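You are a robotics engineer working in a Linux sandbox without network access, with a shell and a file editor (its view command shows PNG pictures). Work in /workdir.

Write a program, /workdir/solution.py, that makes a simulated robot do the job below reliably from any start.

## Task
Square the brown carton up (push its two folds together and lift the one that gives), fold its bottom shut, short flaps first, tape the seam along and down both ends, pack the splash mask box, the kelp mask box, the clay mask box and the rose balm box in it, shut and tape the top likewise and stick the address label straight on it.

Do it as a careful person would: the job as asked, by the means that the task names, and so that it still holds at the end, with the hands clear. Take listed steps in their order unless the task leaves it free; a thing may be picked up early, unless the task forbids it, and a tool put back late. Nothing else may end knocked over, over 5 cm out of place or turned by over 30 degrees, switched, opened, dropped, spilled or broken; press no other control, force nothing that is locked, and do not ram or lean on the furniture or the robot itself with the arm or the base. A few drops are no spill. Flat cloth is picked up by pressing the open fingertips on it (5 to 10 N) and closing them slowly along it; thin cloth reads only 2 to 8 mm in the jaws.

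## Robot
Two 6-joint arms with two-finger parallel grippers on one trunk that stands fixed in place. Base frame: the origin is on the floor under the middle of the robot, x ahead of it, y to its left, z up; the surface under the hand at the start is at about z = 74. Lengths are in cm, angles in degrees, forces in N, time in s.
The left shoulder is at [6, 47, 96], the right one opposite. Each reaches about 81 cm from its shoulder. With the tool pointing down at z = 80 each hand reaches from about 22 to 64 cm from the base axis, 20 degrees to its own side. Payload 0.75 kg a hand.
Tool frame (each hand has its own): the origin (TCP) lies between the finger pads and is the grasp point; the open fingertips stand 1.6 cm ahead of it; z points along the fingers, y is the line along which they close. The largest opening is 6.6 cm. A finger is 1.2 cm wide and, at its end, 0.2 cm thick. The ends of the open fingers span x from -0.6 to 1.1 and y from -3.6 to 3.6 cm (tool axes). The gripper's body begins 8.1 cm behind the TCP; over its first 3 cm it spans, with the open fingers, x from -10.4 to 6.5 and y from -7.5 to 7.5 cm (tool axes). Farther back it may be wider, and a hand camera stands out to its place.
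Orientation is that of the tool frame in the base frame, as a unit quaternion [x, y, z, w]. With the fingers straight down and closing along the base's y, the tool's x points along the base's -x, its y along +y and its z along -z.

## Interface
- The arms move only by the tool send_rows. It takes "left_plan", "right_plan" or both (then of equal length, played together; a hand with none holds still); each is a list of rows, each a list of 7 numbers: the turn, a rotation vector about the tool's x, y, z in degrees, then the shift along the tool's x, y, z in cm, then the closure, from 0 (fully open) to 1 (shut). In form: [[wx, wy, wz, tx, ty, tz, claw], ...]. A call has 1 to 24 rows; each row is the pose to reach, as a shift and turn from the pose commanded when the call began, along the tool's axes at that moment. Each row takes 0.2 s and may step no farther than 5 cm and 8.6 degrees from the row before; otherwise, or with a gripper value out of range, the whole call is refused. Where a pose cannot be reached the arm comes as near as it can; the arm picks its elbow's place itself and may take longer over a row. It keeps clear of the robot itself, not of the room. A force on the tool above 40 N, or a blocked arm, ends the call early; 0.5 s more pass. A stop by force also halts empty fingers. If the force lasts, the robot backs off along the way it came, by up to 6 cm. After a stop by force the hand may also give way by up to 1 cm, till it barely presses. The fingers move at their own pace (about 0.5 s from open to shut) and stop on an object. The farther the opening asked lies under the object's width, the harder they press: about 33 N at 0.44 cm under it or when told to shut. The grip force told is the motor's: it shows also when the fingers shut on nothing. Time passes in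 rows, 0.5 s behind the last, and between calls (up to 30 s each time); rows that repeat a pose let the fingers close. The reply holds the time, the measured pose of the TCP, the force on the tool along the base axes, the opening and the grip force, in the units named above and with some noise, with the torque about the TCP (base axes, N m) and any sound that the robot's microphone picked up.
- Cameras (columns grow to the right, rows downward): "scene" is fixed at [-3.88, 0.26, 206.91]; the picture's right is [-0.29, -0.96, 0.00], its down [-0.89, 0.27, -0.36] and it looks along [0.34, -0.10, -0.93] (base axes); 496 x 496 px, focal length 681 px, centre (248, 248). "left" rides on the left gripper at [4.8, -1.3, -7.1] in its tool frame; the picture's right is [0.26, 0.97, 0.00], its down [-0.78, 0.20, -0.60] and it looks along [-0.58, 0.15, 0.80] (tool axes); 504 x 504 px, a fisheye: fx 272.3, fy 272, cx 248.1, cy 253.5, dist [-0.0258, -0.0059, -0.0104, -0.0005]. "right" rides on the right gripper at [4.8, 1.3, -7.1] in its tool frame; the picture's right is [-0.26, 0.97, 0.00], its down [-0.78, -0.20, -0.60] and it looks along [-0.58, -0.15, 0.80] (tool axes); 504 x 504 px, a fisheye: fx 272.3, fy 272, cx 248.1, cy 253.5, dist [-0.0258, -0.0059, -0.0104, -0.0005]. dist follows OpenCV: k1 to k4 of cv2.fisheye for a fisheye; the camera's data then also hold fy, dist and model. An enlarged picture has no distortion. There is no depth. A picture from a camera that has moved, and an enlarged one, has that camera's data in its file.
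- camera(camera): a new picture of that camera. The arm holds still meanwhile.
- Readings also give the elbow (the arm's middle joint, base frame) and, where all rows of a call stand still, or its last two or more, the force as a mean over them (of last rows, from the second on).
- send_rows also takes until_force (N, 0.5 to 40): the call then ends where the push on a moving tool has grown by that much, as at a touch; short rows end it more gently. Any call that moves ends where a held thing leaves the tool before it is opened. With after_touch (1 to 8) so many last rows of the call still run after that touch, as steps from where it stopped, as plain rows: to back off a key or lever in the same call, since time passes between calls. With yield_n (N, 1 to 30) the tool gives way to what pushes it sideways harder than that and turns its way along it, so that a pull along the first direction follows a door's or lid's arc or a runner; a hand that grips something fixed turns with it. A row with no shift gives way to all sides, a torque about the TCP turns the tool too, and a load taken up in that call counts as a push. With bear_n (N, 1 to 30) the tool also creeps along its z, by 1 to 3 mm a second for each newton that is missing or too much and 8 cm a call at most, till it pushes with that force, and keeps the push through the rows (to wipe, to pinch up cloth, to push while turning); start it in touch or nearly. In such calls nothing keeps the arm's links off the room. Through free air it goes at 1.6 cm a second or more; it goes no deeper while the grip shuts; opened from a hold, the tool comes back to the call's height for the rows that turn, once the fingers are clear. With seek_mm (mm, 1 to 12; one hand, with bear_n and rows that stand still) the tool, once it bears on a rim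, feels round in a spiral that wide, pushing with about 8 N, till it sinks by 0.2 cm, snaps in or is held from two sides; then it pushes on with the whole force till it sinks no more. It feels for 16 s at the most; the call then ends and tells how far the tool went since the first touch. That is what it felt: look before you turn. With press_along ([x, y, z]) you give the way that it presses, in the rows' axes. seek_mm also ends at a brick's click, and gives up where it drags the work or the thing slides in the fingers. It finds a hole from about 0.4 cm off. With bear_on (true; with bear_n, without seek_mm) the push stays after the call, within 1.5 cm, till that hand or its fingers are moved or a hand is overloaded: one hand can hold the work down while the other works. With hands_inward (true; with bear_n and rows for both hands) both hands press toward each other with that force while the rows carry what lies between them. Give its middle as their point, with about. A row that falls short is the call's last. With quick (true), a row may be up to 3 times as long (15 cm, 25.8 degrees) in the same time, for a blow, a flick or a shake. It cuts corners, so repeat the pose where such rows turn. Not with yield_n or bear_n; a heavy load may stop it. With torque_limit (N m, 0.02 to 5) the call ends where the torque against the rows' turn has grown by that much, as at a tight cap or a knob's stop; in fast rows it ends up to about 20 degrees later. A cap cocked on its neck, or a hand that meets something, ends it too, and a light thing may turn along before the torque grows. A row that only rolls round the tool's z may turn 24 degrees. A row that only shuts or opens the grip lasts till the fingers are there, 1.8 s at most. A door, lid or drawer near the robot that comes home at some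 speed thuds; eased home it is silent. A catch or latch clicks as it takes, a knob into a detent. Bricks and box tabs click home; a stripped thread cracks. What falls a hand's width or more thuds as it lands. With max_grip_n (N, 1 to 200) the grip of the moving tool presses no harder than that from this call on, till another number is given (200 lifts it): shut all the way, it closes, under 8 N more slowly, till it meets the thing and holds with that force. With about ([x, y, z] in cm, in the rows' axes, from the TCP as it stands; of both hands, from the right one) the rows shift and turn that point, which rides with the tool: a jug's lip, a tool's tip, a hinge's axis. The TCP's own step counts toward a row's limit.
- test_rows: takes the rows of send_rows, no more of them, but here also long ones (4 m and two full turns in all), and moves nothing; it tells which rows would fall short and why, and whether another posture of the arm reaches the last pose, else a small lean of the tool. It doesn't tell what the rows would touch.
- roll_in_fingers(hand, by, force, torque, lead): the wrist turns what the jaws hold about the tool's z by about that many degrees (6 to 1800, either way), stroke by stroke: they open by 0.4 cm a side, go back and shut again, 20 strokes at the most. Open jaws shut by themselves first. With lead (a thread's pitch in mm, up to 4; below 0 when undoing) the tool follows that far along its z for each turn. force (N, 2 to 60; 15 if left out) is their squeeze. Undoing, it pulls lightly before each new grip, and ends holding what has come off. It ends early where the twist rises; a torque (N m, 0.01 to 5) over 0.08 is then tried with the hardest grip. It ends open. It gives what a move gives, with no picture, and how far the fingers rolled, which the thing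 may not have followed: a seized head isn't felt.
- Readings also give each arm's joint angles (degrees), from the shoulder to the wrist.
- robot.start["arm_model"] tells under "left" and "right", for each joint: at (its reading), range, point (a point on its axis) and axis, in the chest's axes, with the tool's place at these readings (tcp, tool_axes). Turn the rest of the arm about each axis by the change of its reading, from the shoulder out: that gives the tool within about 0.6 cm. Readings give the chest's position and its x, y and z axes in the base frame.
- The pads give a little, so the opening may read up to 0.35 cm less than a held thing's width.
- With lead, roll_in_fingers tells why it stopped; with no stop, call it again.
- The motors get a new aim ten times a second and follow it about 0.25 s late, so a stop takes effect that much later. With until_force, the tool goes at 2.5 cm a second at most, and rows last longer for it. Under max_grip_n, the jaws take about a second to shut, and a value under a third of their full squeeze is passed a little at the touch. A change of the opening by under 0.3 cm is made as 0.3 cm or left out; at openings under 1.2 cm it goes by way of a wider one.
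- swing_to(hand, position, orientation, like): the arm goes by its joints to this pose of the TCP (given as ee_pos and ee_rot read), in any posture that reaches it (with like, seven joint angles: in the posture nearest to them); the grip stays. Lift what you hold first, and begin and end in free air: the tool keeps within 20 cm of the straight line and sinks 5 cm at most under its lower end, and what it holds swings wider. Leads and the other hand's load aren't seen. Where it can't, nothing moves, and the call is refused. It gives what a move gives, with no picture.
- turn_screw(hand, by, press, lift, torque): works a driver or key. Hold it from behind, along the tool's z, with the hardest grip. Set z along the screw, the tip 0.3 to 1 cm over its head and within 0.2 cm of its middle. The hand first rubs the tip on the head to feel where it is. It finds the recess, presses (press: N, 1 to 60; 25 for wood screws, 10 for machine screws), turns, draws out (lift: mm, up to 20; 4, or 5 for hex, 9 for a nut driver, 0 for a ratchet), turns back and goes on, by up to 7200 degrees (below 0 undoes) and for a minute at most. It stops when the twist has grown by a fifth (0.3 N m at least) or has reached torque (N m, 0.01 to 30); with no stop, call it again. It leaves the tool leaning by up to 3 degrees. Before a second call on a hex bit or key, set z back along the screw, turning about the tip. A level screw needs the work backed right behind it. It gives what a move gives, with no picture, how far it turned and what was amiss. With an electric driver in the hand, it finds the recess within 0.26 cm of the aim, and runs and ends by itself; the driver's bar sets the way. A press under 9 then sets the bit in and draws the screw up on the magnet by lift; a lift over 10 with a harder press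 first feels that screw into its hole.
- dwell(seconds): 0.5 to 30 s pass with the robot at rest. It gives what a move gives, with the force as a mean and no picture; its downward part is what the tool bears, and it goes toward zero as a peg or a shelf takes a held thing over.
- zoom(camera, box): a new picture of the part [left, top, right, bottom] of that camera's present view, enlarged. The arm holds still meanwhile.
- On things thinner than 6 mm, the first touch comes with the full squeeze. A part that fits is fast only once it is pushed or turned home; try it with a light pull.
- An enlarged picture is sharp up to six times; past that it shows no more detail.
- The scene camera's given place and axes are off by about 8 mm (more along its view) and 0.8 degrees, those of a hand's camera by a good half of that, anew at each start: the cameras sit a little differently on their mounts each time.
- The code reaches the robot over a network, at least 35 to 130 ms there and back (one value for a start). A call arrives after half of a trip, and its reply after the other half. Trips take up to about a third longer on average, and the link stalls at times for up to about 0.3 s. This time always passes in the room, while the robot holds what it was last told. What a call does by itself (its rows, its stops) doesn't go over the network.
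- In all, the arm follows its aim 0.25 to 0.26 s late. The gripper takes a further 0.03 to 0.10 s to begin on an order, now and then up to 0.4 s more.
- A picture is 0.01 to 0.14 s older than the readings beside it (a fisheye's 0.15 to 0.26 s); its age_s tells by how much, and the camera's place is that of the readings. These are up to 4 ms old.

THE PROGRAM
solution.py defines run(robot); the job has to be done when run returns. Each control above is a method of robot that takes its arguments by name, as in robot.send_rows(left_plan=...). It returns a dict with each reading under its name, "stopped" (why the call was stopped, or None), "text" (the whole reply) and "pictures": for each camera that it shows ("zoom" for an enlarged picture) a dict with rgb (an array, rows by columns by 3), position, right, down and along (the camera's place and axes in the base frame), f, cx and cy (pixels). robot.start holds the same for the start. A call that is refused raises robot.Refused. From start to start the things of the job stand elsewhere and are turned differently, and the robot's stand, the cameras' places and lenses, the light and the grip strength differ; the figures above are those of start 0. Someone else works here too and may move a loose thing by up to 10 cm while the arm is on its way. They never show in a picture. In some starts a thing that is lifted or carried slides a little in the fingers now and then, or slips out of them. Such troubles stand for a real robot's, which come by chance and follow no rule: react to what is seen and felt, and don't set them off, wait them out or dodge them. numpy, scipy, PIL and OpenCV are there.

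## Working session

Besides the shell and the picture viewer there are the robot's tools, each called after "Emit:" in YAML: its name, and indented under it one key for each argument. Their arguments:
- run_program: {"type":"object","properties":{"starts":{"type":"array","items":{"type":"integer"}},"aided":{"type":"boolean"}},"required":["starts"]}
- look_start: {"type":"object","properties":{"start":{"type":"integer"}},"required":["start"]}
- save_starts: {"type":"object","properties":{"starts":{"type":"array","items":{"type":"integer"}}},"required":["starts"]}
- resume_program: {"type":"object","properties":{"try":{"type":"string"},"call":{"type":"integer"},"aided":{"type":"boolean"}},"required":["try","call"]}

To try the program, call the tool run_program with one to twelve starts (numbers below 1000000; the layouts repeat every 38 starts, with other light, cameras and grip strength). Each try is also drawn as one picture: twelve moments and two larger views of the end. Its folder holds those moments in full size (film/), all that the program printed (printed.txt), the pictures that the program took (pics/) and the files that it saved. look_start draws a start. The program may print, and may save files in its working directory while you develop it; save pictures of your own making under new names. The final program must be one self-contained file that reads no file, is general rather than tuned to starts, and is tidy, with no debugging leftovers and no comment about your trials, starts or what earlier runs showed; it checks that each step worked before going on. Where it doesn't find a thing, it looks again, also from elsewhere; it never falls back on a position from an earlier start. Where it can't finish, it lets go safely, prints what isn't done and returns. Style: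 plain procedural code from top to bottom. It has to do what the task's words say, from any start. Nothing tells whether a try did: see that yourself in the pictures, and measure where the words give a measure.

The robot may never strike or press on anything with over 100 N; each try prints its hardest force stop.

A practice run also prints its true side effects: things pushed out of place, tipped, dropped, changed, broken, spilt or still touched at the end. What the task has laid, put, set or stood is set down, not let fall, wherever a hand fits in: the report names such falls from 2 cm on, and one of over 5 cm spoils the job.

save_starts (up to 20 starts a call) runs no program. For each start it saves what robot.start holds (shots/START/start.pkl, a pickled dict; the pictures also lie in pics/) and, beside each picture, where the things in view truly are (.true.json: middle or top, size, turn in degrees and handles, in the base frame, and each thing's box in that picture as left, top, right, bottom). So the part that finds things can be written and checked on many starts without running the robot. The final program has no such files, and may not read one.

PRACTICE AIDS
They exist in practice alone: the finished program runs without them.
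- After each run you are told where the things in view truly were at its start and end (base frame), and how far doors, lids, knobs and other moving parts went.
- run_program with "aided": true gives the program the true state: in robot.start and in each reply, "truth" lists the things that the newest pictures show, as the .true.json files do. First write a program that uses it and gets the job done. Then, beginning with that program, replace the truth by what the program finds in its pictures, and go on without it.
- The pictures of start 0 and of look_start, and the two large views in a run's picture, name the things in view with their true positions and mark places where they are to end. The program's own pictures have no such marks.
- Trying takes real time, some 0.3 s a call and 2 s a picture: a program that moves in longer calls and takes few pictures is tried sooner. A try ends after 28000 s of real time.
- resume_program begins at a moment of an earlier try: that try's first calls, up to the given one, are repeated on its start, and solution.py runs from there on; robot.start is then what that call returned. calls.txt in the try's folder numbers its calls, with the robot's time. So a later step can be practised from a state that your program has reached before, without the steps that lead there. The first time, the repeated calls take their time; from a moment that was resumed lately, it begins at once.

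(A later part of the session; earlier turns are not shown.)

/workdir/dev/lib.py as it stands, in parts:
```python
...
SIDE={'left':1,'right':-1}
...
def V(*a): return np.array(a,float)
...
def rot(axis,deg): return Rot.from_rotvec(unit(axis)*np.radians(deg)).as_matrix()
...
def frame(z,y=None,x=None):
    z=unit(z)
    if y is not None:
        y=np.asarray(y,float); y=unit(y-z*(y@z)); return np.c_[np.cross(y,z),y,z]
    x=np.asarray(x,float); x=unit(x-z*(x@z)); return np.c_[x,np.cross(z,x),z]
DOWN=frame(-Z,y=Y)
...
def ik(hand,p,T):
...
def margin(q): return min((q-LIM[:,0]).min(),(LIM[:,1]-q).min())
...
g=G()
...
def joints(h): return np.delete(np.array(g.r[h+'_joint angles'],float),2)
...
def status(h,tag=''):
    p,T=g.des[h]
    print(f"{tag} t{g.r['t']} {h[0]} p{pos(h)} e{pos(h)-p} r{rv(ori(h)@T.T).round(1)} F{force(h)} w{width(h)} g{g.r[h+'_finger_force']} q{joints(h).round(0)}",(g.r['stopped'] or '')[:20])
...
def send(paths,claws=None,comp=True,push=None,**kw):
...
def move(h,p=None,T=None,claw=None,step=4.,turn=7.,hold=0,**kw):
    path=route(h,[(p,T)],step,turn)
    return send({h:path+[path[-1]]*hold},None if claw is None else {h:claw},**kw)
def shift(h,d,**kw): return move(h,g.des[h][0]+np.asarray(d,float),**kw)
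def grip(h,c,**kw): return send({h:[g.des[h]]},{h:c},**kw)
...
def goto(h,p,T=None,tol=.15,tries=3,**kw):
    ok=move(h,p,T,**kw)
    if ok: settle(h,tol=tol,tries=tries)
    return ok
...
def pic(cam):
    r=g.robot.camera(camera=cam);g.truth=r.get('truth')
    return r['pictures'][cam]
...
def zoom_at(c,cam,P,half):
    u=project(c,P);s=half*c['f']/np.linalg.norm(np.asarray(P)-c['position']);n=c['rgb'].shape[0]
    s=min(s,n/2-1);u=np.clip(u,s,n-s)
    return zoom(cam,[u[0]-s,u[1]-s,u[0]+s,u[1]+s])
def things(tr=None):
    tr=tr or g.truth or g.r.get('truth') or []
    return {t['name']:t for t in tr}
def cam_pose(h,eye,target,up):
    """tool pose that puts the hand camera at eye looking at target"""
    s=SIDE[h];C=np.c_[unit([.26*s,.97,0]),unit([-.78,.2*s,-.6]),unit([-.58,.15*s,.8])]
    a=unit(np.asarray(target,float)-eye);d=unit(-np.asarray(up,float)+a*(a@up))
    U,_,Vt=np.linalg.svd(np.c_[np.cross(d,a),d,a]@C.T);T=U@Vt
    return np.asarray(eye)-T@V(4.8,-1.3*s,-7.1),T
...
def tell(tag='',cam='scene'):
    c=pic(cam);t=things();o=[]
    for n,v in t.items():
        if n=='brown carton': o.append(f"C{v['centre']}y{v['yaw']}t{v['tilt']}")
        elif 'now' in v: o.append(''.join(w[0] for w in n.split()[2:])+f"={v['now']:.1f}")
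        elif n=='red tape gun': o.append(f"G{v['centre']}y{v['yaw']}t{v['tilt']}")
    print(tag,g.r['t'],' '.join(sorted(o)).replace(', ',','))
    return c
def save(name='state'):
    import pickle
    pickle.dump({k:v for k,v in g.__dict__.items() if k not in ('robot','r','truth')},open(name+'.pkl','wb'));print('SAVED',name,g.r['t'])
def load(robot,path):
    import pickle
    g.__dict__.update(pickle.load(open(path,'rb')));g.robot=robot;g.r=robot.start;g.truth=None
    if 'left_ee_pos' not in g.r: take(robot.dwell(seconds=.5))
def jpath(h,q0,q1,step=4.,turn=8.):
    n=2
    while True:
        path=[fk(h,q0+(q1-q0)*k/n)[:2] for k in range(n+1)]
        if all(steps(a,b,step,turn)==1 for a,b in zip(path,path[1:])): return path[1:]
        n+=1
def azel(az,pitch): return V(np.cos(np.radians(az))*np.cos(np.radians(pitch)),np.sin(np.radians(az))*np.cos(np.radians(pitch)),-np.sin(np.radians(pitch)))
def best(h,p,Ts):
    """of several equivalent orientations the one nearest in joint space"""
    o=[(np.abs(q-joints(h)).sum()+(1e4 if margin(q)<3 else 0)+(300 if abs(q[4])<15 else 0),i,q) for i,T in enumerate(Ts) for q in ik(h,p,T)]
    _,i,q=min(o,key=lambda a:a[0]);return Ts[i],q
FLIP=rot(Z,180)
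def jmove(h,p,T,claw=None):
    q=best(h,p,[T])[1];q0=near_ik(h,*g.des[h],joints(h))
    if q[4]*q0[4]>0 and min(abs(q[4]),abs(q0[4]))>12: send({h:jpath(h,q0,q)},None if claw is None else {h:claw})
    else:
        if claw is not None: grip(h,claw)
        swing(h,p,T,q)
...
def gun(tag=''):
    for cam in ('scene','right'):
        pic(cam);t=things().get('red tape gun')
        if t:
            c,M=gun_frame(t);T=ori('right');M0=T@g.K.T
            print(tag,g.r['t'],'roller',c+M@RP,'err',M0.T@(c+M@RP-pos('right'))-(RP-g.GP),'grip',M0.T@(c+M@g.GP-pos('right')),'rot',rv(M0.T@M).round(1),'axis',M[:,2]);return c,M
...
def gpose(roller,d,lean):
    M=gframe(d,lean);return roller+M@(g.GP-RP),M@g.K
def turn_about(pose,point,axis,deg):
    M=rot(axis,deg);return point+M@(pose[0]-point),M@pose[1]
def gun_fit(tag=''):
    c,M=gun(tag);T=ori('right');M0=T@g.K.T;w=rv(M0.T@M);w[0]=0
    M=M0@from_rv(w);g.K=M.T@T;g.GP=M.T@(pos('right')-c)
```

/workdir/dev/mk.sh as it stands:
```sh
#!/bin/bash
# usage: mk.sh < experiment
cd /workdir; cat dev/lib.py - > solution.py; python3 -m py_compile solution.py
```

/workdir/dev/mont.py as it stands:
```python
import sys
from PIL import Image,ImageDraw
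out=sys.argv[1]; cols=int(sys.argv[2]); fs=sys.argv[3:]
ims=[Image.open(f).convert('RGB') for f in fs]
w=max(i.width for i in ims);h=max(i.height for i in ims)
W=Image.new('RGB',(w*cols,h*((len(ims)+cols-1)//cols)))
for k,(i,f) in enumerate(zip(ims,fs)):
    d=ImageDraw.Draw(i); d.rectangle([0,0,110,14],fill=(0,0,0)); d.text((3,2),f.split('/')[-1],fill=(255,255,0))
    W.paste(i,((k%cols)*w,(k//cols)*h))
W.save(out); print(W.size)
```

View /workdir/view/a.png

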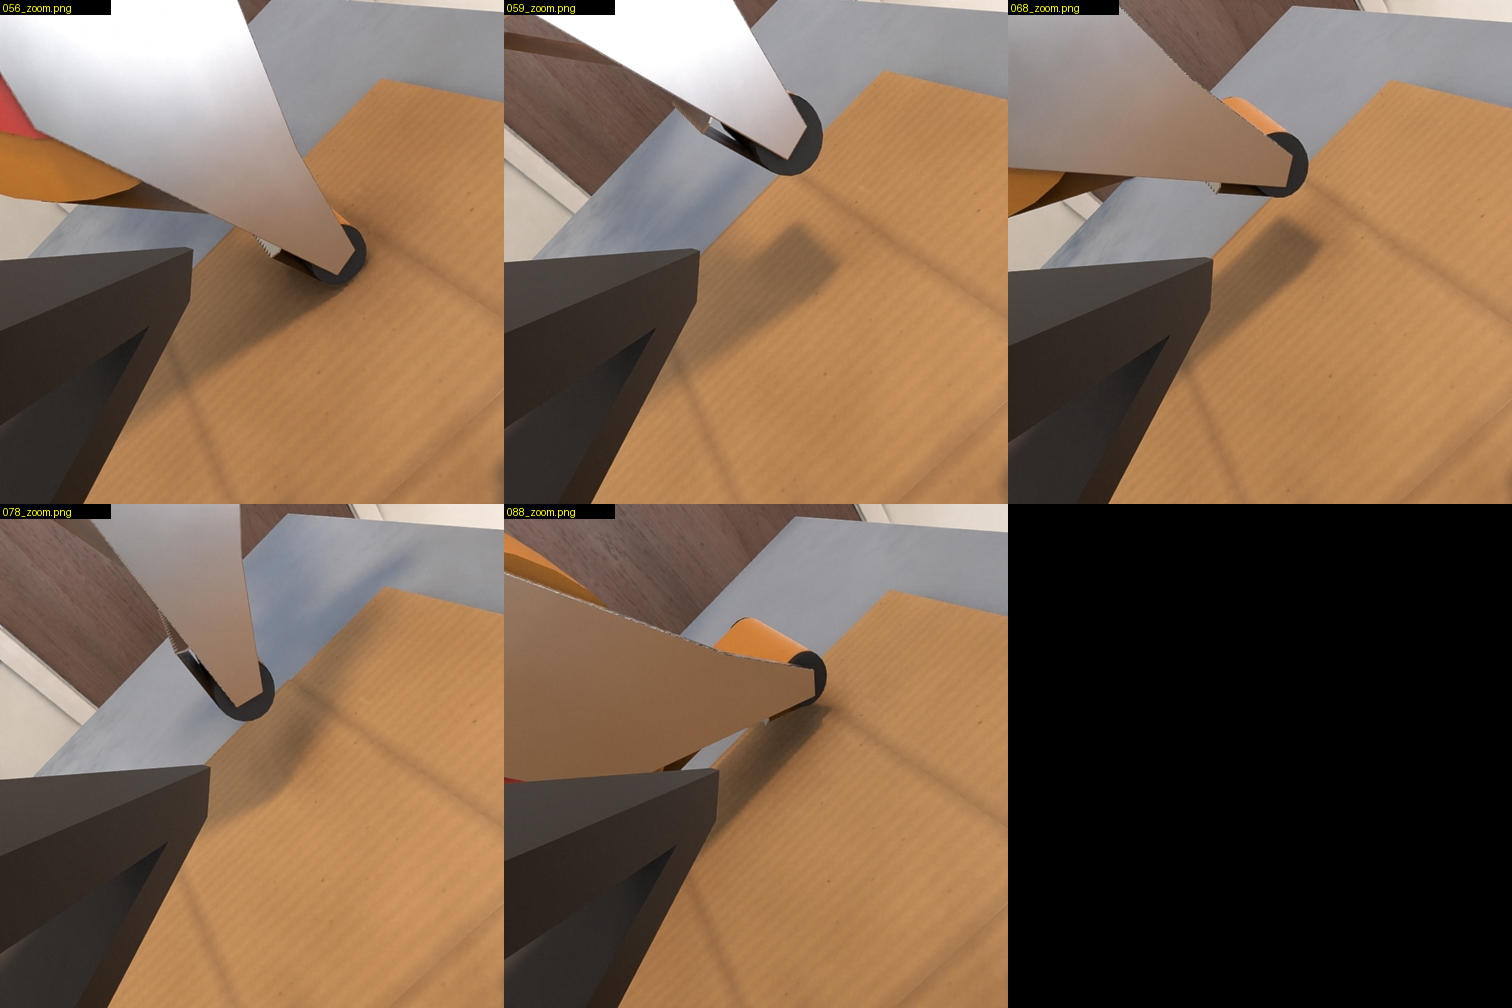

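```bash
cd /workdir; dev/mk.sh <<'E'
def run(robot):
    load(robot,'/workdir/runs/041_start24/up.pkl')
    tg=V(45,0,77)
    p,T=cam_pose('left',V(45,25,92),tg,Z);jmove('left',p,T,claw=0)
    def look(P):
        c=pic('left');zoom_at(c,'left',P,9)
    gun_fit();goto('right',*gpose(V(47,0.2,81),-X,15));gun_fit();goto('right',*gpose(V(47,0.2,79),-X,15));gun()
    save()
    move('right',*gpose(V(47,.2,76.2),-X,15),step=1)
    send({'right':[g.des['right']]*8},push={'right':-2*Z});status('right');gun();look(tg)
    move('right',*gpose(V(42,.2,76.2),-X,15),step=.7);status('right');gun();look(tg);tell()
    move('right',*gpose(V(40,.2,79),-X,15),step=1,push={'right':0*Z});status('right');look(tg);tell()
E
```

```text
(no output)
```

Emit:
resume_program:
  try: "041_start24"
  call: 22
  aided: true

```text
start 24: the program ran to its end; ended at 48 s after 25 calls; force stops 0; side effects: order gun is still touched; order clay is still touched; picture: runs/044_start24/film.png
truly, at the start (base frame, cm): brown carton middle [46.2, -3.3, 74.2], turned -90.0 degrees; splash mask box middle [47.6, 17.2, 76.3], turned 78.0 degrees; brown carton inside top [41.2, -3.3, 81.8], turned -90.0 degrees; kelp mask box middle [65.0, 14.0, 75.8], turned 129.0 degrees; clay mask box middle [46.6, 33.3, 76.3], turned -170.0 degrees; rose balm box middle [32.3, 23.3, 75.6], turned 86.0 degrees; address label middle [57.7, 27.8, 81.5], turned -90.0 degrees; brown carton front bottom flap middle [36.8, -3.3, 74.2], turned to 0.0 degrees (shut 90.0, open 0.0); brown carton back bottom flap middle [36.8, -18.2, 75.1], turned to 0.0 degrees (shut 90.0, open 0.0); brown carton left bottom flap middle [37.2, 0.3, 74.8], turned to 0.0 degrees (shut 90.0, open 0.0); brown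 carton back wall middle [46.2, -18.2, 75.1], turned to 178.0 degrees (shut 90.0, open 0.0); brown carton left wall middle [46.2, 0.3, 74.8], turned to 2.0 degrees (shut 90.0, open 0.0); label feeder middle [60.3, 27.7, 77.7], turned -90.0 degrees; small pink bowl middle [38.2, 51.7, 75.8], turned -90.0 degrees; brown carton front top flap middle [55.6, -3.3, 74.2], turned to 0.0 degrees (shut 90.0, open 0.0); brown carton left top flap middle [55.2, 0.3, 74.8], turned to 0.0 degrees (shut 90.0, open 0.0)
truly, at the end (base frame, cm): brown carton middle [46.2, -3.3, 74.2], turned -90.0 degrees; splash mask box middle [47.6, 17.2, 76.3], turned 78.0 degrees; brown carton inside top [41.2, -3.3, 81.8], turned -90.0 degrees; kelp mask box middle [65.0, 14.0, 75.8], turned 129.0 degrees; clay mask box middle [46.6, 33.3, 76.3], turned -170.0 degrees; rose balm box middle [32.3, 23.3, 75.6], turned 86.0 degrees; address label middle [57.7, 27.8, 81.5], turned -90.0 degrees; red tape gun middle [41.1, -0.1, 92.6], turned -8.0 degrees; brown carton left wall middle [46.2, 0.3, 74.8], turned to 2.0 degrees (shut 90.0, open 0.0); brown carton left bottom flap middle [37.2, 0.3, 74.8], turned to 0.0 degrees (shut 90.0, open 0.0); label feeder middle [60.3, 27.7, 77.7], turned -90.0 degrees; brown carton front bottom flap middle [36.8, -3.3, 74.2], turned to 0.0 degrees (shut 90.0, open 0.0); brown carton left top flap middle [55.2, 0.3, 74.8], turned to 0.0 degrees (shut 90.0, open 0.0); brown carton front top flap middle [55.6, -3.3, 74.2], turned to 0.0 degrees (shut 90.0, open 0.0); brown carton back bottom flap middle [36.8, -18.2, 75.1], turned to 0.0 degrees (shut 90.0, open 0.0); brown carton back wall middle [46.2, -18.2, 75.1], turned to 178.0 degrees (shut 90.0, open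 0.0)
truly, parts that move: brown carton front bottom flap turns from 90 (shut) to 0 (open) degrees: 0 at the start, 0 to 0 on the way, 0 at the end; brown carton back bottom flap turns from 90 (shut) to 0 (open) degrees: 0 at the start, 0 to 0 on the way, 0 at the end; brown carton left bottom flap turns from 90 (shut) to 0 (open) degrees: 0 at the start, 0 to 0 on the way, 0 at the end; brown carton back wall turns from 90 (shut) to 0 (open) degrees: 178 at the start, 178 to 178 on the way, 178 at the end; brown carton left wall turns from 90 (shut) to 0 (open) degrees: 2 at the start, 2 to 2 on the way, 2 at the end; brown carton front top flap turns from 90 (shut) to 0 (open) degrees: 0 at the start, 0 to 0 on the way, 0 at the end; brown carton left top flap turns from 90 (shut) to 0 (open) degrees: 0 at the start, 0 to 0 on the way, 0 at the end; brown carton back top flap turns from 90 (shut) to 0 (open) degrees: 0 at the start, 0 to 0 on the way, 0 at the end
 32.2 roller [ 51.67 -16.96  84.42] err [-2.03 -0.36 -3.26] grip [-1.75  0.35 -0.07] rot [-2.7  9.8 -2. ] axis [ 0.05 -0.98 -0.17]
 36.9 roller [47.19 -0.55 80.14] err [ 0.58 -0.21  0.46] grip [0.64 0.07 0.17] rot [ 0.4 -1.  -0.9] axis [-0.01 -1.    0.02]
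 39.6 roller [46.84  0.3  79.02] err [-0.09 -0.07 -0.11] grip [-0.08  0.02 -0.06] rot [ 0.3  0.1 -0.3] axis [ 0. -1.  0.]
SAVED state 39.6
 t43.2 r p[45.    0.88 94.93] e[-0.09  0.26 -0.09] r[ 0.  -0.4  0.2] F[0.8 1.5 6. ] w2.2 g30.1 q[43. 30. 82. 53. 32. 86.] 
 43.2 roller [47.08  0.53 76.21] err [-0.07  0.05 -0.05] grip [-0.06  0.13 -0.03] rot [ 0.1  0.  -0.3] axis [ 0. -1. -0.]
 t45.9 r p[40.38  0.44 94.99] e[ 0.29 -0.18 -0.03] r[-0.4 -0.8 -0. ] F[3.3 2.7 1.3] w2.2 g30.4 q[47. 24. 93. 56. 26. 84.] 
 45.9 roller [42.38  0.14 76.21] err [-0.05 -0.16 -0.24] grip [-0.02  0.05 -0.16] rot [ 1.4  0.  -0.6] axis [-0.02 -1.   -0.  ]
 45.9 C[46.2,-3.3,74.2]y-90.0t0 G[43.6,0.1,91.2]y-1.0t90 bbf=0.0 btf=0.0 bw=178.0 fbf=0.0 ftf=0.0 lbf=0.0 ltf=0.0 lw=2.0
 t47.8 r p[37.96  0.35 96.49] e[-0.13 -0.27 -1.33] r[-1.7  0.7  0.6] F[ 2.1  3.5 -4.7] w2.2 g30.2 q[49. 20. 95. 49. 27. 93.] 
 47.8 C[46.2,-3.3,74.2]y-90.0t0 G[41.1,-0.1,92.6]y-8.0t88 bbf=0.0 bw=178.0 fbf=0.0 ftf=0.0 lbf=0.0 ltf=0.0 lw=2.0
```

```bash
cd /workdir; python3 dev/mont.py view/a.png 3 $(ls runs/044_start24/pics/*zoom.png | tail -3)
```

```text
(1512, 504)
```

View /workdir/view/a.png

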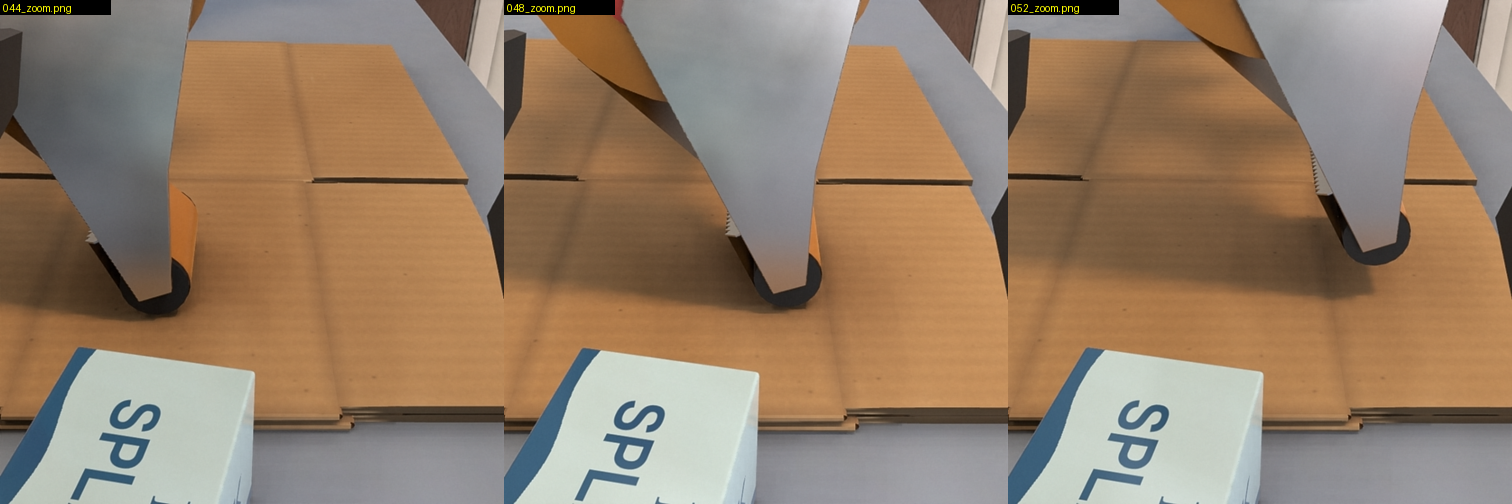

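```bash
cd /workdir
python3 - <<'E'
import json,glob,numpy as np
for s in range(38):
    T={}
    for f in glob.glob(f'shots/{s}/pics/000_*.true.json'):
        for t in json.load(open(f))['things']: T[t['name']]=t
    def f(n):
        t=T.get(n)
        return '%3.0f,%3.0f,%4.0f'%(t['centre'][0],t['centre'][1],t['yaw']) if t else '      -     '
    print('%2d'%s,'|'.join(f(n) for n in ('brown carton','red tape gun','label feeder','splash mask box','kelp mask box','clay mask box','rose balm box')))
E
```

```text
 0  37,-20, -78|      -     | 56, 14,-104| 35, -3,  -2| 61,-10,  71| 35,  9,  40| 31, 23,  79
 1  47,-12,-111|      -     |      -     | 34, 21,  95| 55,  8,   1| 43, 31,  88| 53, 18,-179
 2  41, -8, -90|      -     | 55, 23, -90| 36, 10,   0| 54,  9, -61| 44, 32,-104| 31, 25, 108
 3  41,-12,-101|      -     | 51, 27, -90| 34,  9,  11| 63,  6, 107| 35, 29, -79| 32, 19,  73
 4  46,-23, -90|      -     | 60,  8, -90| 35, -6,-160| 63, -6, -36| 49, 18, 155| 38,  5, -17
 5  46,-20, -88|      -     | 57, 16, -88| 38,  4, -17| 54,  4,-171| 42, 19, 178| 29, 16,  43
 6       -     |      -     |      -     | 37, -7,   5| 57, -5,-158| 46, 11, -65| 32,  5,-165
 7  45, -8, -78|      -     | 62, 26, -72| 46, 17, -41| 66, 14, 175| 46, 32,-174| 32, 26, -23
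 8  48,-16, -70|      -     | 65, 16, -98| 41,  2,  -3| 59,  3, 167| 43, 12, -59| 33, 13, 109
 9  45,-33, -79|      -     | 57,  7, -96| 37,-12,  -5| 58, -8, 170| 43,  3, -45| 33, 10,-100
10  52,-25, -72|      -     | 59, 12, -80| 40, -7,   6| 60, -4, -63| 46,  3, 173| 44, 12, -98
11  41, -9,-103|      -     | 53, 23, -80| 36, 10,   0| 51, 10, -16| 32, 19,  63| 38, 28,   7
12       -     |      -     |      -     | 43,  3,  -2| 60,  5, 178| 57, 22,  19| 48, 13, 165
13  41, -7, -69|      -     | 60, 32, -79| 46, 12,   5| 62, 18,-155| 45, 27, 112| 36, 22, -65
14  45, -6, -74|      -     | 52, 29, -99| 33, 19,  80| 64, 16,-100| 48, 15,  52| 35, 34, 129
15  40,-10, -53|      -     | 56, 26, -85| 40, 16,-112| 62,  8,  92| 38, 29, -22| 30, 18, -94
16  40,-21, -94| 46,-57,  17| 58, 16, -80| 38, -1,   2| 59,-10, -84| 37,  7, 164| 42, 18, -97
17  41, -8, -90|      -     | 55, 23, -90| 36, 10,   0| 59, 10, -82| 43, 16, -96| 41, 25, -36
18  40,-18,-100|      -     | 60, 14, -79| 45, -1, -10| 60, -3,-114| 46, 10,  40| 30, 14, -66
19  35, -9, -66|      -     | 51, 25, -96| 34,  9,  12| 63, 16,-105| 31, 18,  22| 34, 29, -23
20  54,-20, -81|      -     |      -     | 35,  6, 108| 52,  8,  -4| 46, 19, -11| 33, 22, -93
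21       -     |      -     | 65, 13, -90| 52, -1, 157| 53, 17,  62| 40, 19, 176| 38,  8,  62
22       -     |      -     | 60, 13, -90| 41, -0,   0| 58, -0,   0| 44,  9, -63| 34, 19, -24
23  45,-10, -74|      -     |      -     | 38, 11, 171| 58,  9, -11| 48, 22, -22| 36, 26,  24
24  46, -3, -90|      -     | 60, 28, -90| 48, 17,  78| 65, 14, 129| 47, 33,-170| 32, 23,  86
25  45,-14, -83|      -     |      -     | 42,  2,   2| 61,  8, 177| 43, 18, -38| 34, 17,   9
26  40,-14, -88|      -     | 58, 19, -93| 39,  5, -27| 59,  4,-127| 31, 18, -63| 41, 21,  76
27       -     |      -     | 66, 23, -93| 39, 10, -11| 64,  9, -75| 46, 30,  -1| 53, 16,-172
28  44,-16,-103|      -     | 56, 20, -91| 39, 26, 170| 57,  6,-168| 41, 14, 165| 41,  3,-127
29       -     |      -     |      -     | 37,-10, -17| 69,-22,  58| 38,  0, 113| 51,  6, 125
30  35,-17, -91|      -     | 58, 13,-102| 34,  3, 146| 61, -6,  21| 49,  1,  -8| 38, 16, 167
31  42,-10, -85|      -     | 55, 26, -81| 37,  8, 172| 55, 10,-154| 34, 17,   6| 31, 27, 119
32  42,-12, -76|      -     | 57, 25, -68| 42, 14, -87| 54,  9,   7| 42, 28,  89| 31, 18,-123
33  44, -7, -86|      -     | 60, 31, -95| 50, 16,-161| 64, 13, -83| 42, 32, 180| 33, 34, -70
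34       -     |      -     | 54, 15, -93| 35, -2,  11| 50, -0,  28| 37, 10,  12| 37, 19,-151
35  43,-21, -85|      -     |      -     | 38,  4, 163| 56, -3,  -8| 45, 18,  -7| 34, 17, 132
36       -     |      -     | 60,  8, -90| 38, -7, 166| 45, 17,-108| 46,  2,  40| 34, 16, -60
37  52,-25, -76|      -     | 60,  9,-101| 44, -4, -16| 60, -7,  -3| 44,  9, -50| 46, 18,  -4
```

```bash
cd /workdir; cat > dev/search1.py <<'E'
import sys;sys.path.insert(0,'/workdir/dev')
from lib import *
g.K=rot(Y,-41)@DOWN;g.GP=V(-6.2,-1.7,-.7)
def ev(h,poses):
    bestv=None
    for f in (0,1):
        Q=[];D=[]
        for p,T in poses:
            s=ik(h,p,T);w=p-20*T[:,2];D.append(np.linalg.norm(w-V(6,47*SIDE[h],96)))
            if not s: return dict(reach=60.6-max(D))
            Q.append(s[f])
        Q=np.array(Q);r=dict(reach=60.6-max(D),lim=min(margin(q) for q in Q),q5=np.abs(Q[:,4]).min(),wx=min((p-20*T[:,2])[0] for p,T in poses),jump=np.abs(np.diff(Q,axis=0)).max())
        if bestv is None or r['lim']-r['jump']>bestv['lim']-bestv['jump']: bestv=r
    return bestv
for psi in (180,165,150,135):
  for xc,yc in ((38,-8),(42,-8),(38,-13),(42,-13),(46,-13),(42,-18)):
    d=azel(psi,0);out=[]
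    for top in (92.9,85.5):
        c=V(xc,yc,top)
        W=[(c-d*15-Z*5,0),(c-d*12.6-Z*5,0),(c-d*12.6,0),(c-d*11+Z*1.5,0),(c-d*4+Z*1.2,5),(c+d*3+Z*1.2,20),(c+d*11+Z*1.2,40),(c+d*12.6,45),(c+d*12.6-Z*5,45),(c+d*14-Z*6,15)]
        r=ev('right',[gpose(p,d,l) for p,l in W]);out.append(' '.join(f'{k}{v:4.0f}' for k,v in r.items()))
        T=frame(azel(psi-180-15,50),y=azel(psi-105,0));p=c+d*3-T[:,2]*1.6
        out.append('L %.0f'%ev('left',[(p,T),(p+Z*7,T)])['reach'])
    print(psi,xc,yc,' | '.join(out))
E
python3 dev/search1.py; grep -n " 94.8 " runs/038_start24/calls.txt
```

```text
180 38 -8 reach  -1 | L 3 | reach   2 lim  22 q5  17 wx   4 jump 256 | L 5
180 42 -8 reach  -4 | L 2 | reach  -2 | L 4
180 38 -13 reach   1 lim  15 q5  33 wx   4 jump 289 | L -1 | reach   4 lim  29 q5  21 wx   4 jump 255 | L 1
180 42 -13 reach  -3 | L -1 | reach   0 lim  10 q5  14 wx   8 jump 265 | L -1
180 46 -13 reach  -6 | L -2 | reach  -4 | L -1
180 42 -18 reach  -1 | L -5 | reach   1 lim  20 q5  14 wx   8 jump 286 | L -4
165 38 -8 reach   3 lim  -5 q5  28 wx   2 jump 303 | L 6 | reach   7 lim  12 q5  15 wx   2 jump 291 | L 9
165 42 -8 reach   0 lim   1 q5  27 wx   6 jump 299 | L 5 | reach   4 lim   6 q5  13 wx   6 jump 280 | L 7
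165 38 -13 reach   5 lim   2 q5  28 wx   2 jump 296 | L 2 | reach   9 lim   6 q5  13 wx   2 jump 279 | L 4
165 42 -13 reach   2 lim  13 q5  27 wx   6 jump 298 | L 1 | reach   5 lim  17 q5  12 wx   6 jump 270 | L 3
165 46 -13 reach  -1 | L -1 | reach   2 lim  22 q5  14 wx  10 jump 265 | L 1
165 42 -18 reach   3 lim  10 q5  28 wx   6 jump 291 | L -2 | reach   6 lim  33 q5  13 wx   6 jump 257 | L -1
150 38 -8 reach   8 lim  11 q5  39 wx   1 jump 320 | L 9 | reach  12 lim  16 q5  30 wx   1 jump 306 | L 11
150 42 -8 reach   5 lim  14 q5  36 wx   5 jump 323 | L 7 | reach   9 lim  19 q5  26 wx   5 jump 310 | L 9
150 38 -13 reach  10 lim  16 q5  37 wx   1 jump 317 | L 4 | reach  14 lim  24 q5  27 wx   1 jump 301 | L 7
150 42 -13 reach   7 lim   9 q5  33 wx   5 jump 321 | L 3 | reach  10 lim  16 q5  22 wx   5 jump 308 | L 5
150 46 -13 reach   3 lim   6 q5  31 wx   9 jump 319 | L 1 | reach   7 lim   7 q5  19 wx   9 jump 307 | L 3
150 42 -18 reach   8 lim  11 q5  31 wx   5 jump 313 | L -1 | reach  11 lim   7 q5  19 wx   5 jump 301 | L 1
135 38 -8 reach   3 lim   1 q5  36 wx   4 jump 339 | L 9 | reach   6 lim   3 q5  24 wx   4 jump 332 | L 12
135 42 -8 reach   3 lim   0 q5  39 wx   8 jump 334 | L 8 | reach   6 lim  -0 q5  28 wx   8 jump 323 | L 10
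135 38 -13 reach   8 lim   3 q5  39 wx   4 jump 327 | L 5 | reach  10 lim   4 q5  27 wx   4 jump 313 | L 8
135 42 -13 reach   8 lim   9 q5  41 wx   8 jump 327 | L 4 | reach  10 lim  12 q5  30 wx   8 jump 312 | L 6
135 46 -13 reach   7 lim   4 q5  44 wx  12 jump 322 | L 2 | reach  10 lim  18 q5  33 wx  12 jump 314 | L 4
135 42 -18 reach  12 lim   8 q5  43 wx   8 jump 316 | L -0 | reach  15 lim  22 q5  31 wx   8 jump 302 | L 2
79:79 94.8 s send_rows
```

```bash
cd /workdir; cat > dev/search2.py <<'E'
import sys;sys.path.insert(0,'/workdir/dev')
from lib import *
g.K=rot(Y,-41)@DOWN;g.GP=V(-6.2,-1.7,-.7)
for psi,xc,yc in ((150,46,-13),(135,46,-13),(120,46,-16)):
    d=azel(psi,0)
    for top in (92.9,85.5):
        c=V(xc,yc,top);print(psi,xc,yc,top)
        W=[(c-d*12.6-Z*5,0),(c+d*3+Z*1.2,20),(c+d*11+Z*1.2,30),(c+d*12.6,42),(c+d*12.6-Z*5,42),(c+d*14-Z*6,15)]
        for p,l in W:
            P,T=gpose(p,d,l);s=ik('right',P,T);print('  ',l,P.round(0),(P-20*T[:,2]).round(0),s[0].round(0) if s else None)
E
python3 dev/search2.py
```

```text
150 46 -13 92.9
   0 [ 60. -20. 108.] [ 53. -33. 121.] [ 16.  26.  62.  38.  59. 126.]
   20 [ 40.  -9. 114.] [ 29. -20. 127.] [ 50.  -1.  89.  -8.  40. 164.]
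   30 [ 31.  -3. 113.] [ 17. -13. 125.] [  72.   -0.   93.  -41.   46. -164.]
   42 [ 26.  -1. 110.] [ 11.  -9. 120.] [  83.    5.   95.  -61.   53. -150.]
   42 [ 26.  -1. 105.] [ 11.  -9. 115.] [  83.    7.  102.  -68.   49. -139.]
   15 [ 33.  -4. 107.] [ 22. -16. 120.] [  63.   -1.  102.  -24.   31. -169.]
150 46 -13 85.5
   0 [ 60. -20. 101.] [ 53. -33. 114.] [ 16.  28.  74.  44.  49. 115.]
   20 [ 40.  -9. 107.] [ 29. -20. 119.] [ 50.   1. 102. -11.  26. 168.]
   30 [ 31.  -3. 106.] [ 17. -13. 117.] [  72.    2.  104.  -53.   36. -149.]
   42 [ 26.  -1. 103.] [ 11.  -9. 113.] [  83.    9.  105.  -71.   47. -134.]
   42 [26. -1. 98.] [ 11.  -9. 108.] [  83.   13.  109.  -80.   45. -122.]
   15 [ 33.  -4. 100.] [ 22. -16. 113.] [  63.    4.  111.  -39.   19. -152.]
135 46 -13 92.9
   0 [ 58. -24. 108.] [ 47. -34. 121.] [ 17.  14.  80.  30.  44. 138.]
   20 [ 42.  -8. 114.] [ 28. -15. 127.] [  55.    5.   82.  -29.   48. -168.]
   30 [ 34.   0. 113.] [ 18.  -6. 125.] [  73.   14.   73.  -48.   61. -153.]
   42 [ 30.   4. 110.] [ 13.  -0. 120.] [  82.   23.   69.  -59.   69. -150.]
   42 [ 30.   4. 105.] [ 13.  -0. 115.] [  82.   24.   77.  -63.   64. -141.]
   15 [ 35.  -1. 107.] [ 22.  -9. 120.] [  67.   10.   88.  -39.   44. -145.]
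135 46 -13 85.5
   0 [ 58. -24. 101.] [ 47. -34. 114.] [ 17.  17.  91.  40.  34. 126.]
   20 [ 42.  -8. 107.] [ 28. -15. 119.] [  55.    6.   95.  -37.   36. -157.]
   30 [ 34.   0. 106.] [ 18.  -6. 117.] [  73.   15.   86.  -55.   52. -141.]
   42 [ 30.   4. 103.] [ 13.  -0. 113.] [  82.   26.   80.  -65.   63. -137.]
   42 [30.  4. 98.] [ 13.  -0. 108.] [  82.   29.   84.  -69.   60. -129.]
   15 [ 35.  -1. 100.] [ 22.  -9. 113.] [  67.   14.   98.  -51.   34. -131.]
120 46 -16 92.9
   0 [ 55. -30. 108.] [ 42. -37. 121.] [ 16.   2.  96.  19.  35. 155.]
   20 [ 43. -10. 114.] [ 28. -13. 127.] [  57.    8.   78.  -40.   58. -152.]
   30 [ 37.   0. 113.] [ 21.  -2. 125.] [  72.   25.   57.  -51.   74. -149.]
   42 [ 35.   5. 110.] [ 17.   5. 120.] [  78.   39.   43.  -59.   84. -153.]
   42 [ 35.   5. 105.] [ 17.   5. 115.] [  78.   38.   54.  -61.   79. -144.]
   15 [ 39.  -2. 107.] [ 24.  -6. 120.] [  66.   17.   78.  -45.   56. -134.]
120 46 -16 85.5
   0 [ 55. -30. 101.] [ 42. -37. 114.] [ 16.   6. 106.  29.  23. 143.]
   20 [ 43. -10. 107.] [ 28. -13. 119.] [  57.    9.   91.  -47.   48. -140.]
   30 [ 37.   0. 106.] [ 21.  -2. 117.] [  72.   25.   72.  -55.   66. -137.]
   42 [ 35.   5. 103.] [ 17.   5. 113.] [  78.   38.   58.  -61.   77. -141.]
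   42 [35.  5. 98.] [ 17.   5. 108.] [  78.   41.   63.  -63.   73. -133.]
   15 [ 39.  -2. 100.] [ 24.  -6. 113.] [  66.   20.   88.  -53.   47. -122.]
```

```bash
cd /workdir; cat >> dev/lib.py <<'E'
def carton(tag='',cams=('scene',),quiet=False):
    """true middle of the carton and its axes u (length), v (to the top), n (front to back wall)"""
    t={}
    for cam in cams: pic(cam);t.update(things())
    th=None
    for n,s in (('left wall',1),('right wall',1),('back wall',-1)):
        if 'brown carton '+n in t: a=t['brown carton '+n]['now'];th=a if s>0 else 180-a
    r=np.radians(90 if th is None else th);c,s=np.cos(r),np.sin(r)
    W={'front':V(0,0,0),'back':V(14.9*c,0,14.9*s+.37),'left':V(-11+7.45*c-.185*s,0,.185+7.45*s+.185*c),'right':V(11+7.45*c+.185*s,0,.185+7.45*s-.185*c)}
    A=[];B=[];ang={}
    for n,v in t.items():
        w=n.split()
        if n=='brown carton': A.append(W['front']);B.append(v['centre'])
        elif n.startswith('brown carton') and w[-1]=='wall': A.append(W[w[2]]);B.append(v['centre'])
        elif n.startswith('brown carton') and w[-1]=='flap':
            A.append(W[w[2]]+Y*(5.55 if w[2] in ('front','back') else 5.2)*(1 if w[3]=='top' else -1));B.append(v['pivot']);ang[w[3][0]+w[2][0].replace('b','k')]=round(v['now'])
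    if len(A)<3: print(tag,'carton not seen',ang);return None
    A=np.array(A);B=np.array(B);U,S,Vt=np.linalg.svd((B-B.mean(0)).T@(A-A.mean(0)));M=U@np.diag([1,1,np.linalg.det(U@Vt)])@Vt
    mid=B.mean(0)+M@(W['back']/2-A.mean(0))
    if not quiet: print(tag,g.r['t'],'mid',mid.round(1),'u',M[:,0].round(2),'v',M[:,1].round(2),'th',th,' '.join(f'{k}={v}' for k,v in sorted(ang.items())),'' if S[1]>5 else 'POOR')
    g.ang=ang;return mid,M
E
dev/mk.sh <<'E'
def run(robot):
    load(robot,'/workdir/runs/038_start24/state.pkl')
    mid,M=carton();u,v,n=M.T
    wall=V(46.3,-2.1,89.5)
    T=frame(v,y=Z);p=wall-v*5.75
    for TT in (T,T@FLIP): print([q.round(0) for q in ik('right',p,TT)])
    Tend=rot(Z,-115+93)@rot(u,-90)
    T=best('right',p,[T,T@FLIP])[0]
    move('right',V(30,-22,104),claw=.4)
    jmove('right',p-v*9+V(0,0,4),T);goto('right',p-v*9);status('right');pic('right');save()
    goto('right',p,step=2);status('right');carton();grip('right',1);status('right');carton();save('held')
    shift('right',V(0,0,4),step=2);carton()
    p0=(p+V(-4,-4,13),T);move('right',*p0)
    print(u,rot(u,-90)@v)
    s=-90 if (rot(u,-90)@v)[2]<0 else 90
    path=[turn_about(p0,p0[0],u,s*k/15) for k in range(1,16)]
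    send({'right':path});status('right');carton();save('hang')
E
```

```text
(no output)
```

Emit:
resume_program:
  try: "038_start24"
  call: 79
  aided: true

```text
start 24: the program ran to its end; ended at 113 s after 17 calls; force stops 0; side effects: none; picture: runs/045_start24/film.png
truly, at the start (base frame, cm): brown carton middle [46.2, -3.3, 74.2], turned -90.0 degrees; splash mask box middle [47.6, 17.2, 76.3], turned 78.0 degrees; brown carton inside top [41.2, -3.3, 81.8], turned -90.0 degrees; kelp mask box middle [65.0, 14.0, 75.8], turned 129.0 degrees; clay mask box middle [46.6, 33.3, 76.3], turned -170.0 degrees; rose balm box middle [32.3, 23.3, 75.6], turned 86.0 degrees; address label middle [57.7, 27.8, 81.5], turned -90.0 degrees; brown carton front bottom flap middle [36.8, -3.3, 74.2], turned to 0.0 degrees (shut 90.0, open 0.0); brown carton back bottom flap middle [36.8, -18.2, 75.1], turned to 0.0 degrees (shut 90.0, open 0.0); brown carton left bottom flap middle [37.2, 0.3, 74.8], turned to 0.0 degrees (shut 90.0, open 0.0); brown carton back wall middle [46.2, -18.2, 75.1], turned to 178.0 degrees (shut 90.0, open 0.0); brown carton left wall middle [46.2, 0.3, 74.8], turned to 2.0 degrees (shut 90.0, open 0.0); label feeder middle [60.3, 27.7, 77.7], turned -90.0 degrees; small pink bowl middle [38.2, 51.7, 75.8], turned -90.0 degrees; brown carton front top flap middle [55.6, -3.3, 74.2], turned to 0.0 degrees (shut 90.0, open 0.0); brown carton left top flap middle [55.2, 0.3, 74.8], turned to 0.0 degrees (shut 90.0, open 0.0)
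truly, at the end (base frame, cm): splash mask box middle [40.8, 29.9, 76.3], turned 90.0 degrees; kelp mask box middle [67.5, 16.0, 75.8], turned 148.0 degrees; clay mask box middle [47.7, 33.6, 76.3], turned -163.0 degrees; rose balm box middle [32.3, 23.3, 75.6], turned 86.0 degrees; address label middle [57.7, 27.8, 81.5], turned -90.0 degrees; brown carton back bottom flap middle [45.8, -2.4, 88.2], turned to 7.0 degrees (shut 90.0, open 0.0); brown carton left bottom flap middle [47.3, 11.2, 81.5], turned to 0.0 degrees (shut 90.0, open 0.0); brown carton left wall middle [56.3, 10.4, 81.5], turned to 70.3 degrees (shut 90.0, open 0.0); brown carton right bottom flap middle [45.4, -11.2, 81.3], turned to -1.4 degrees (shut 90.0, open 0.0); label feeder middle [60.3, 27.7, 77.7], turned -90.0 degrees; brown carton back wall middle [55.1, -3.2, 88.7], turned to 109.7 degrees (shut 90.0, open 0.0); brown carton left top flap middle [65.2, 9.6, 81.5], turned to 0.9 degrees (shut 90.0, open 0.0); brown carton right wall middle [54.3, -11.9, 81.4], turned to 70.3 degrees (shut 90.0, open 0.0); brown carton front bottom flap middle [46.2, 2.6, 74.3], turned to 1.3 degrees (shut 90.0, open 0.0); brown carton back top flap middle [64.4, -4.1, 88.7], turned to 0.0 degrees (shut 90.0, open 0.0); brown carton right top flap middle [63.3, -12.7, 81.4], turned to -0.0 degrees (shut 90.0, open 0.0)
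truly, parts that move: brown carton front bottom flap turns from 90 (shut) to 0 (open) degrees: 0 at the start, 0 to 2.7 on the way, 1.3 at the end; brown carton back bottom flap turns from 90 (shut) to 0 (open) degrees: 0 at the start, 0 to 19.6 on the way, 7 at the end; brown carton left bottom flap turns from 90 (shut) to 0 (open) degrees: 0 at the start, 0 to 0 on the way, 0 at the end; brown carton back wall turns from 90 (shut) to 0 (open) degrees: 178 at the start, 45 to 178 on the way, 109.7 at the end; brown carton left wall turns from 90 (shut) to 0 (open) degrees: 2 at the start, 2 to 135 on the way, 70.3 at the end; brown carton front top flap turns from 90 (shut) to 0 (open) degrees: 0 at the start, 0 to 0 on the way, 0 at the end; brown carton left top flap turns from 90 (shut) to 0 (open) degrees: 0 at the start, 0 to 0.9 on the way, 0.9 at the end; brown carton right wall turns from 90 (shut) to 0 (open) degrees: 133.6 at the start, 69.5 to 135 on the way, 70.3 at the end
 94.8 mid [46.3 -1.3 81.8] u [-0.06 -1.    0.  ] v [ 1.   -0.06 -0.  ] th 83.8 bf=0 bk=0 bl=0 br=0 tk=0 tl=0 tr=0 
[array([  73.,   51.,   83., -100.,   80., -135.]), array([ 73.,  51.,  83.,  80., -80.,  45.])]
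[array([  73.,   51.,   83., -100.,   80.,   45.]), array([  73.,   51.,   83.,   80.,  -80., -135.])]
 t104.5 r p[31.63 -1.26 89.46] e[ 0.05 -0.06 -0.05] r[0.4 0.3 0.1] F[0.2 1.6 3.4] w3.92 g0.1 q[  83.   49.   87.  -92.   87. -134.] 
SAVED state 104.5
 t107.1 r p[40.5  -1.75 89.46] e[-0.06 -0.   -0.04] r[ 0.1 -0.1 -0. ] F[-0.2 -1.   0.8] w3.96 g0.0 q[  73.   51.   83. -100.   80. -135.] 
 107.1 mid [55.1 -0.7 81.6] u [-0.09 -1.   -0.  ] v [ 1.   -0.09  0.02] th 70.4 bf=1 bk=15 bl=0 br=-2 tk=0 tr=0 
 t108.3 r p[40.5  -1.67 89.47] e[-0.06  0.08 -0.03] r[0.5 0.  0.1] F[ 0.5  0.9 -1.5] w0.0 g23.6 q[  73.   51.   83. -100.   80. -135.] 
 108.3 mid [55.3 -0.7 81.5] u [-0.09 -1.    0.  ] v [ 1.   -0.09  0.  ] th 70.3 bf=1 bk=7 bl=0 br=-1 tk=0 tr=0 
SAVED held 108.3
 109.6 mid [55.3 -0.7 81.5] u [-0.09 -1.    0.  ] v [ 1.   -0.09  0.  ] th 70.3 bf=1 bk=7 bl=0 br=-1 tk=0 tr=0 
[-0.06 -1.    0.  ] [-0. -0. -1.]
  ! 113.0 {'right hand out of reach, approached as far as the arm can': 'row 7 (row 7: joint 6 at its end (1 is at the shoulder); short by 0.2 cm and 6.0 degree
 t113.0 r p[ 36.47  -5.91 101.99] e[-0.09 -0.16 -0.51] r[ -2.9 -53.4  -0.1] F[ 0.4 -0.4 -2.1] w0.0 g23.3 q[  71.   20.   87.  -57.   68. -175.] 
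 113.0 mid [55.3 -0.7 81.5] u [-0.09 -1.    0.  ] v [ 1.   -0.09  0.  ] th 70.3 bf=1 bk=7 bl=0 br=-1 tk=0 tl=1 
SAVED hang 113.0
```

```bash
cd /workdir; python3 dev/mont.py view/a.png 2 $(ls runs/045_start24/pics/*.png | tail -7 | head -4)
```

```text
(1008, 1008)
```

View /workdir/view/a.png

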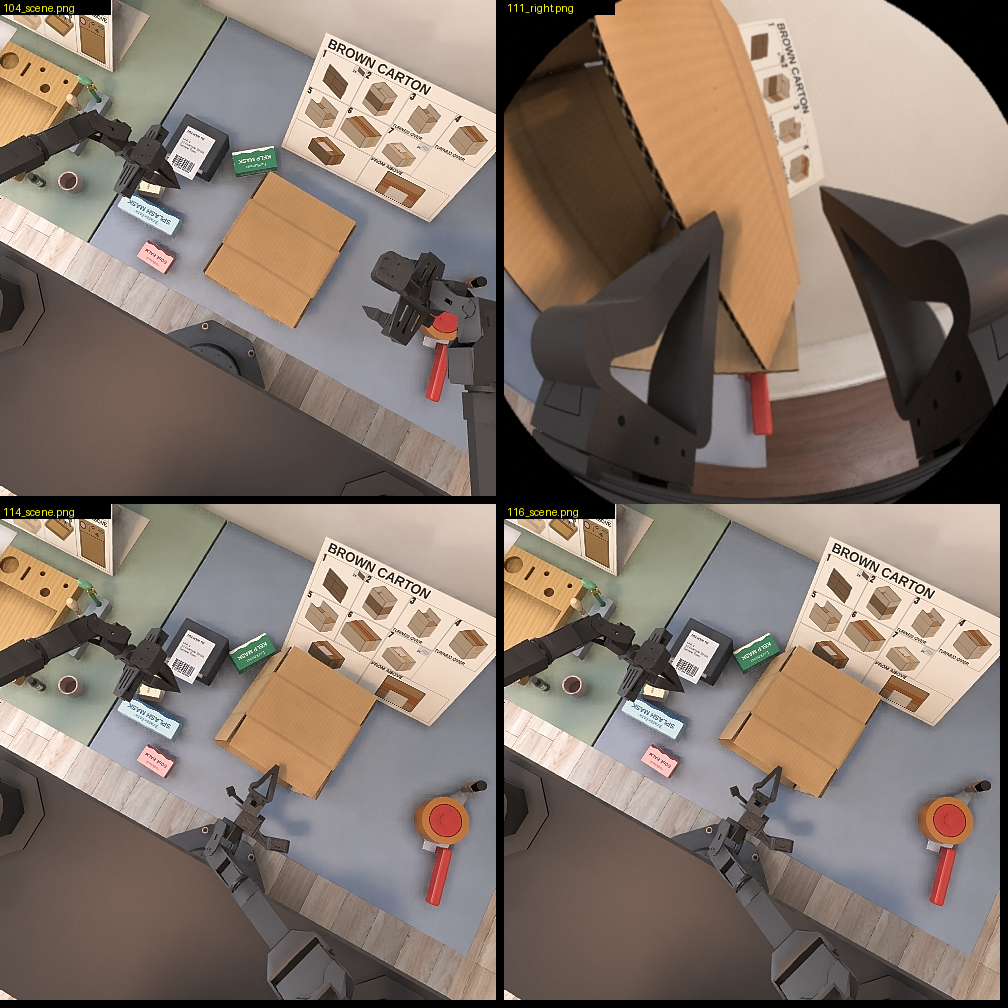

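```bash
cd /workdir; dev/mk.sh <<'E'
def run(robot):
    load(robot,'/workdir/runs/038_start24/state.pkl')
    mid,M=carton();u,v,n=M.T
    wall=V(46.3,-2.1,89.5)
    T=frame(v,y=Z);p=wall-v*5.75-Y*2
    T=min((T,T@FLIP),key=lambda T:abs(ik('right',p,T)[0][5]))
    move('right',V(30,-22,104),claw=0)
    q=ik('right',p-v*12+V(0,0,4),T)[0]
    send({'right':jpath('right',joints('right'),q)});goto('right',p-v*11);status('right');pic('right');save()
    goto('right',p,step=2);status('right');carton();pic('right');grip('right',1);status('right');carton();save('held')
    shift('right',V(0,0,4),step=2);carton()
    p0=(p+V(-4,-4,13),T);move('right',*p0)
    path=[turn_about(p0,p0[0],u,-90*k/15) for k in range(1,16)]
    send({'right':path});status('right');carton();save('hang')
E
```

```text
(no output)
```

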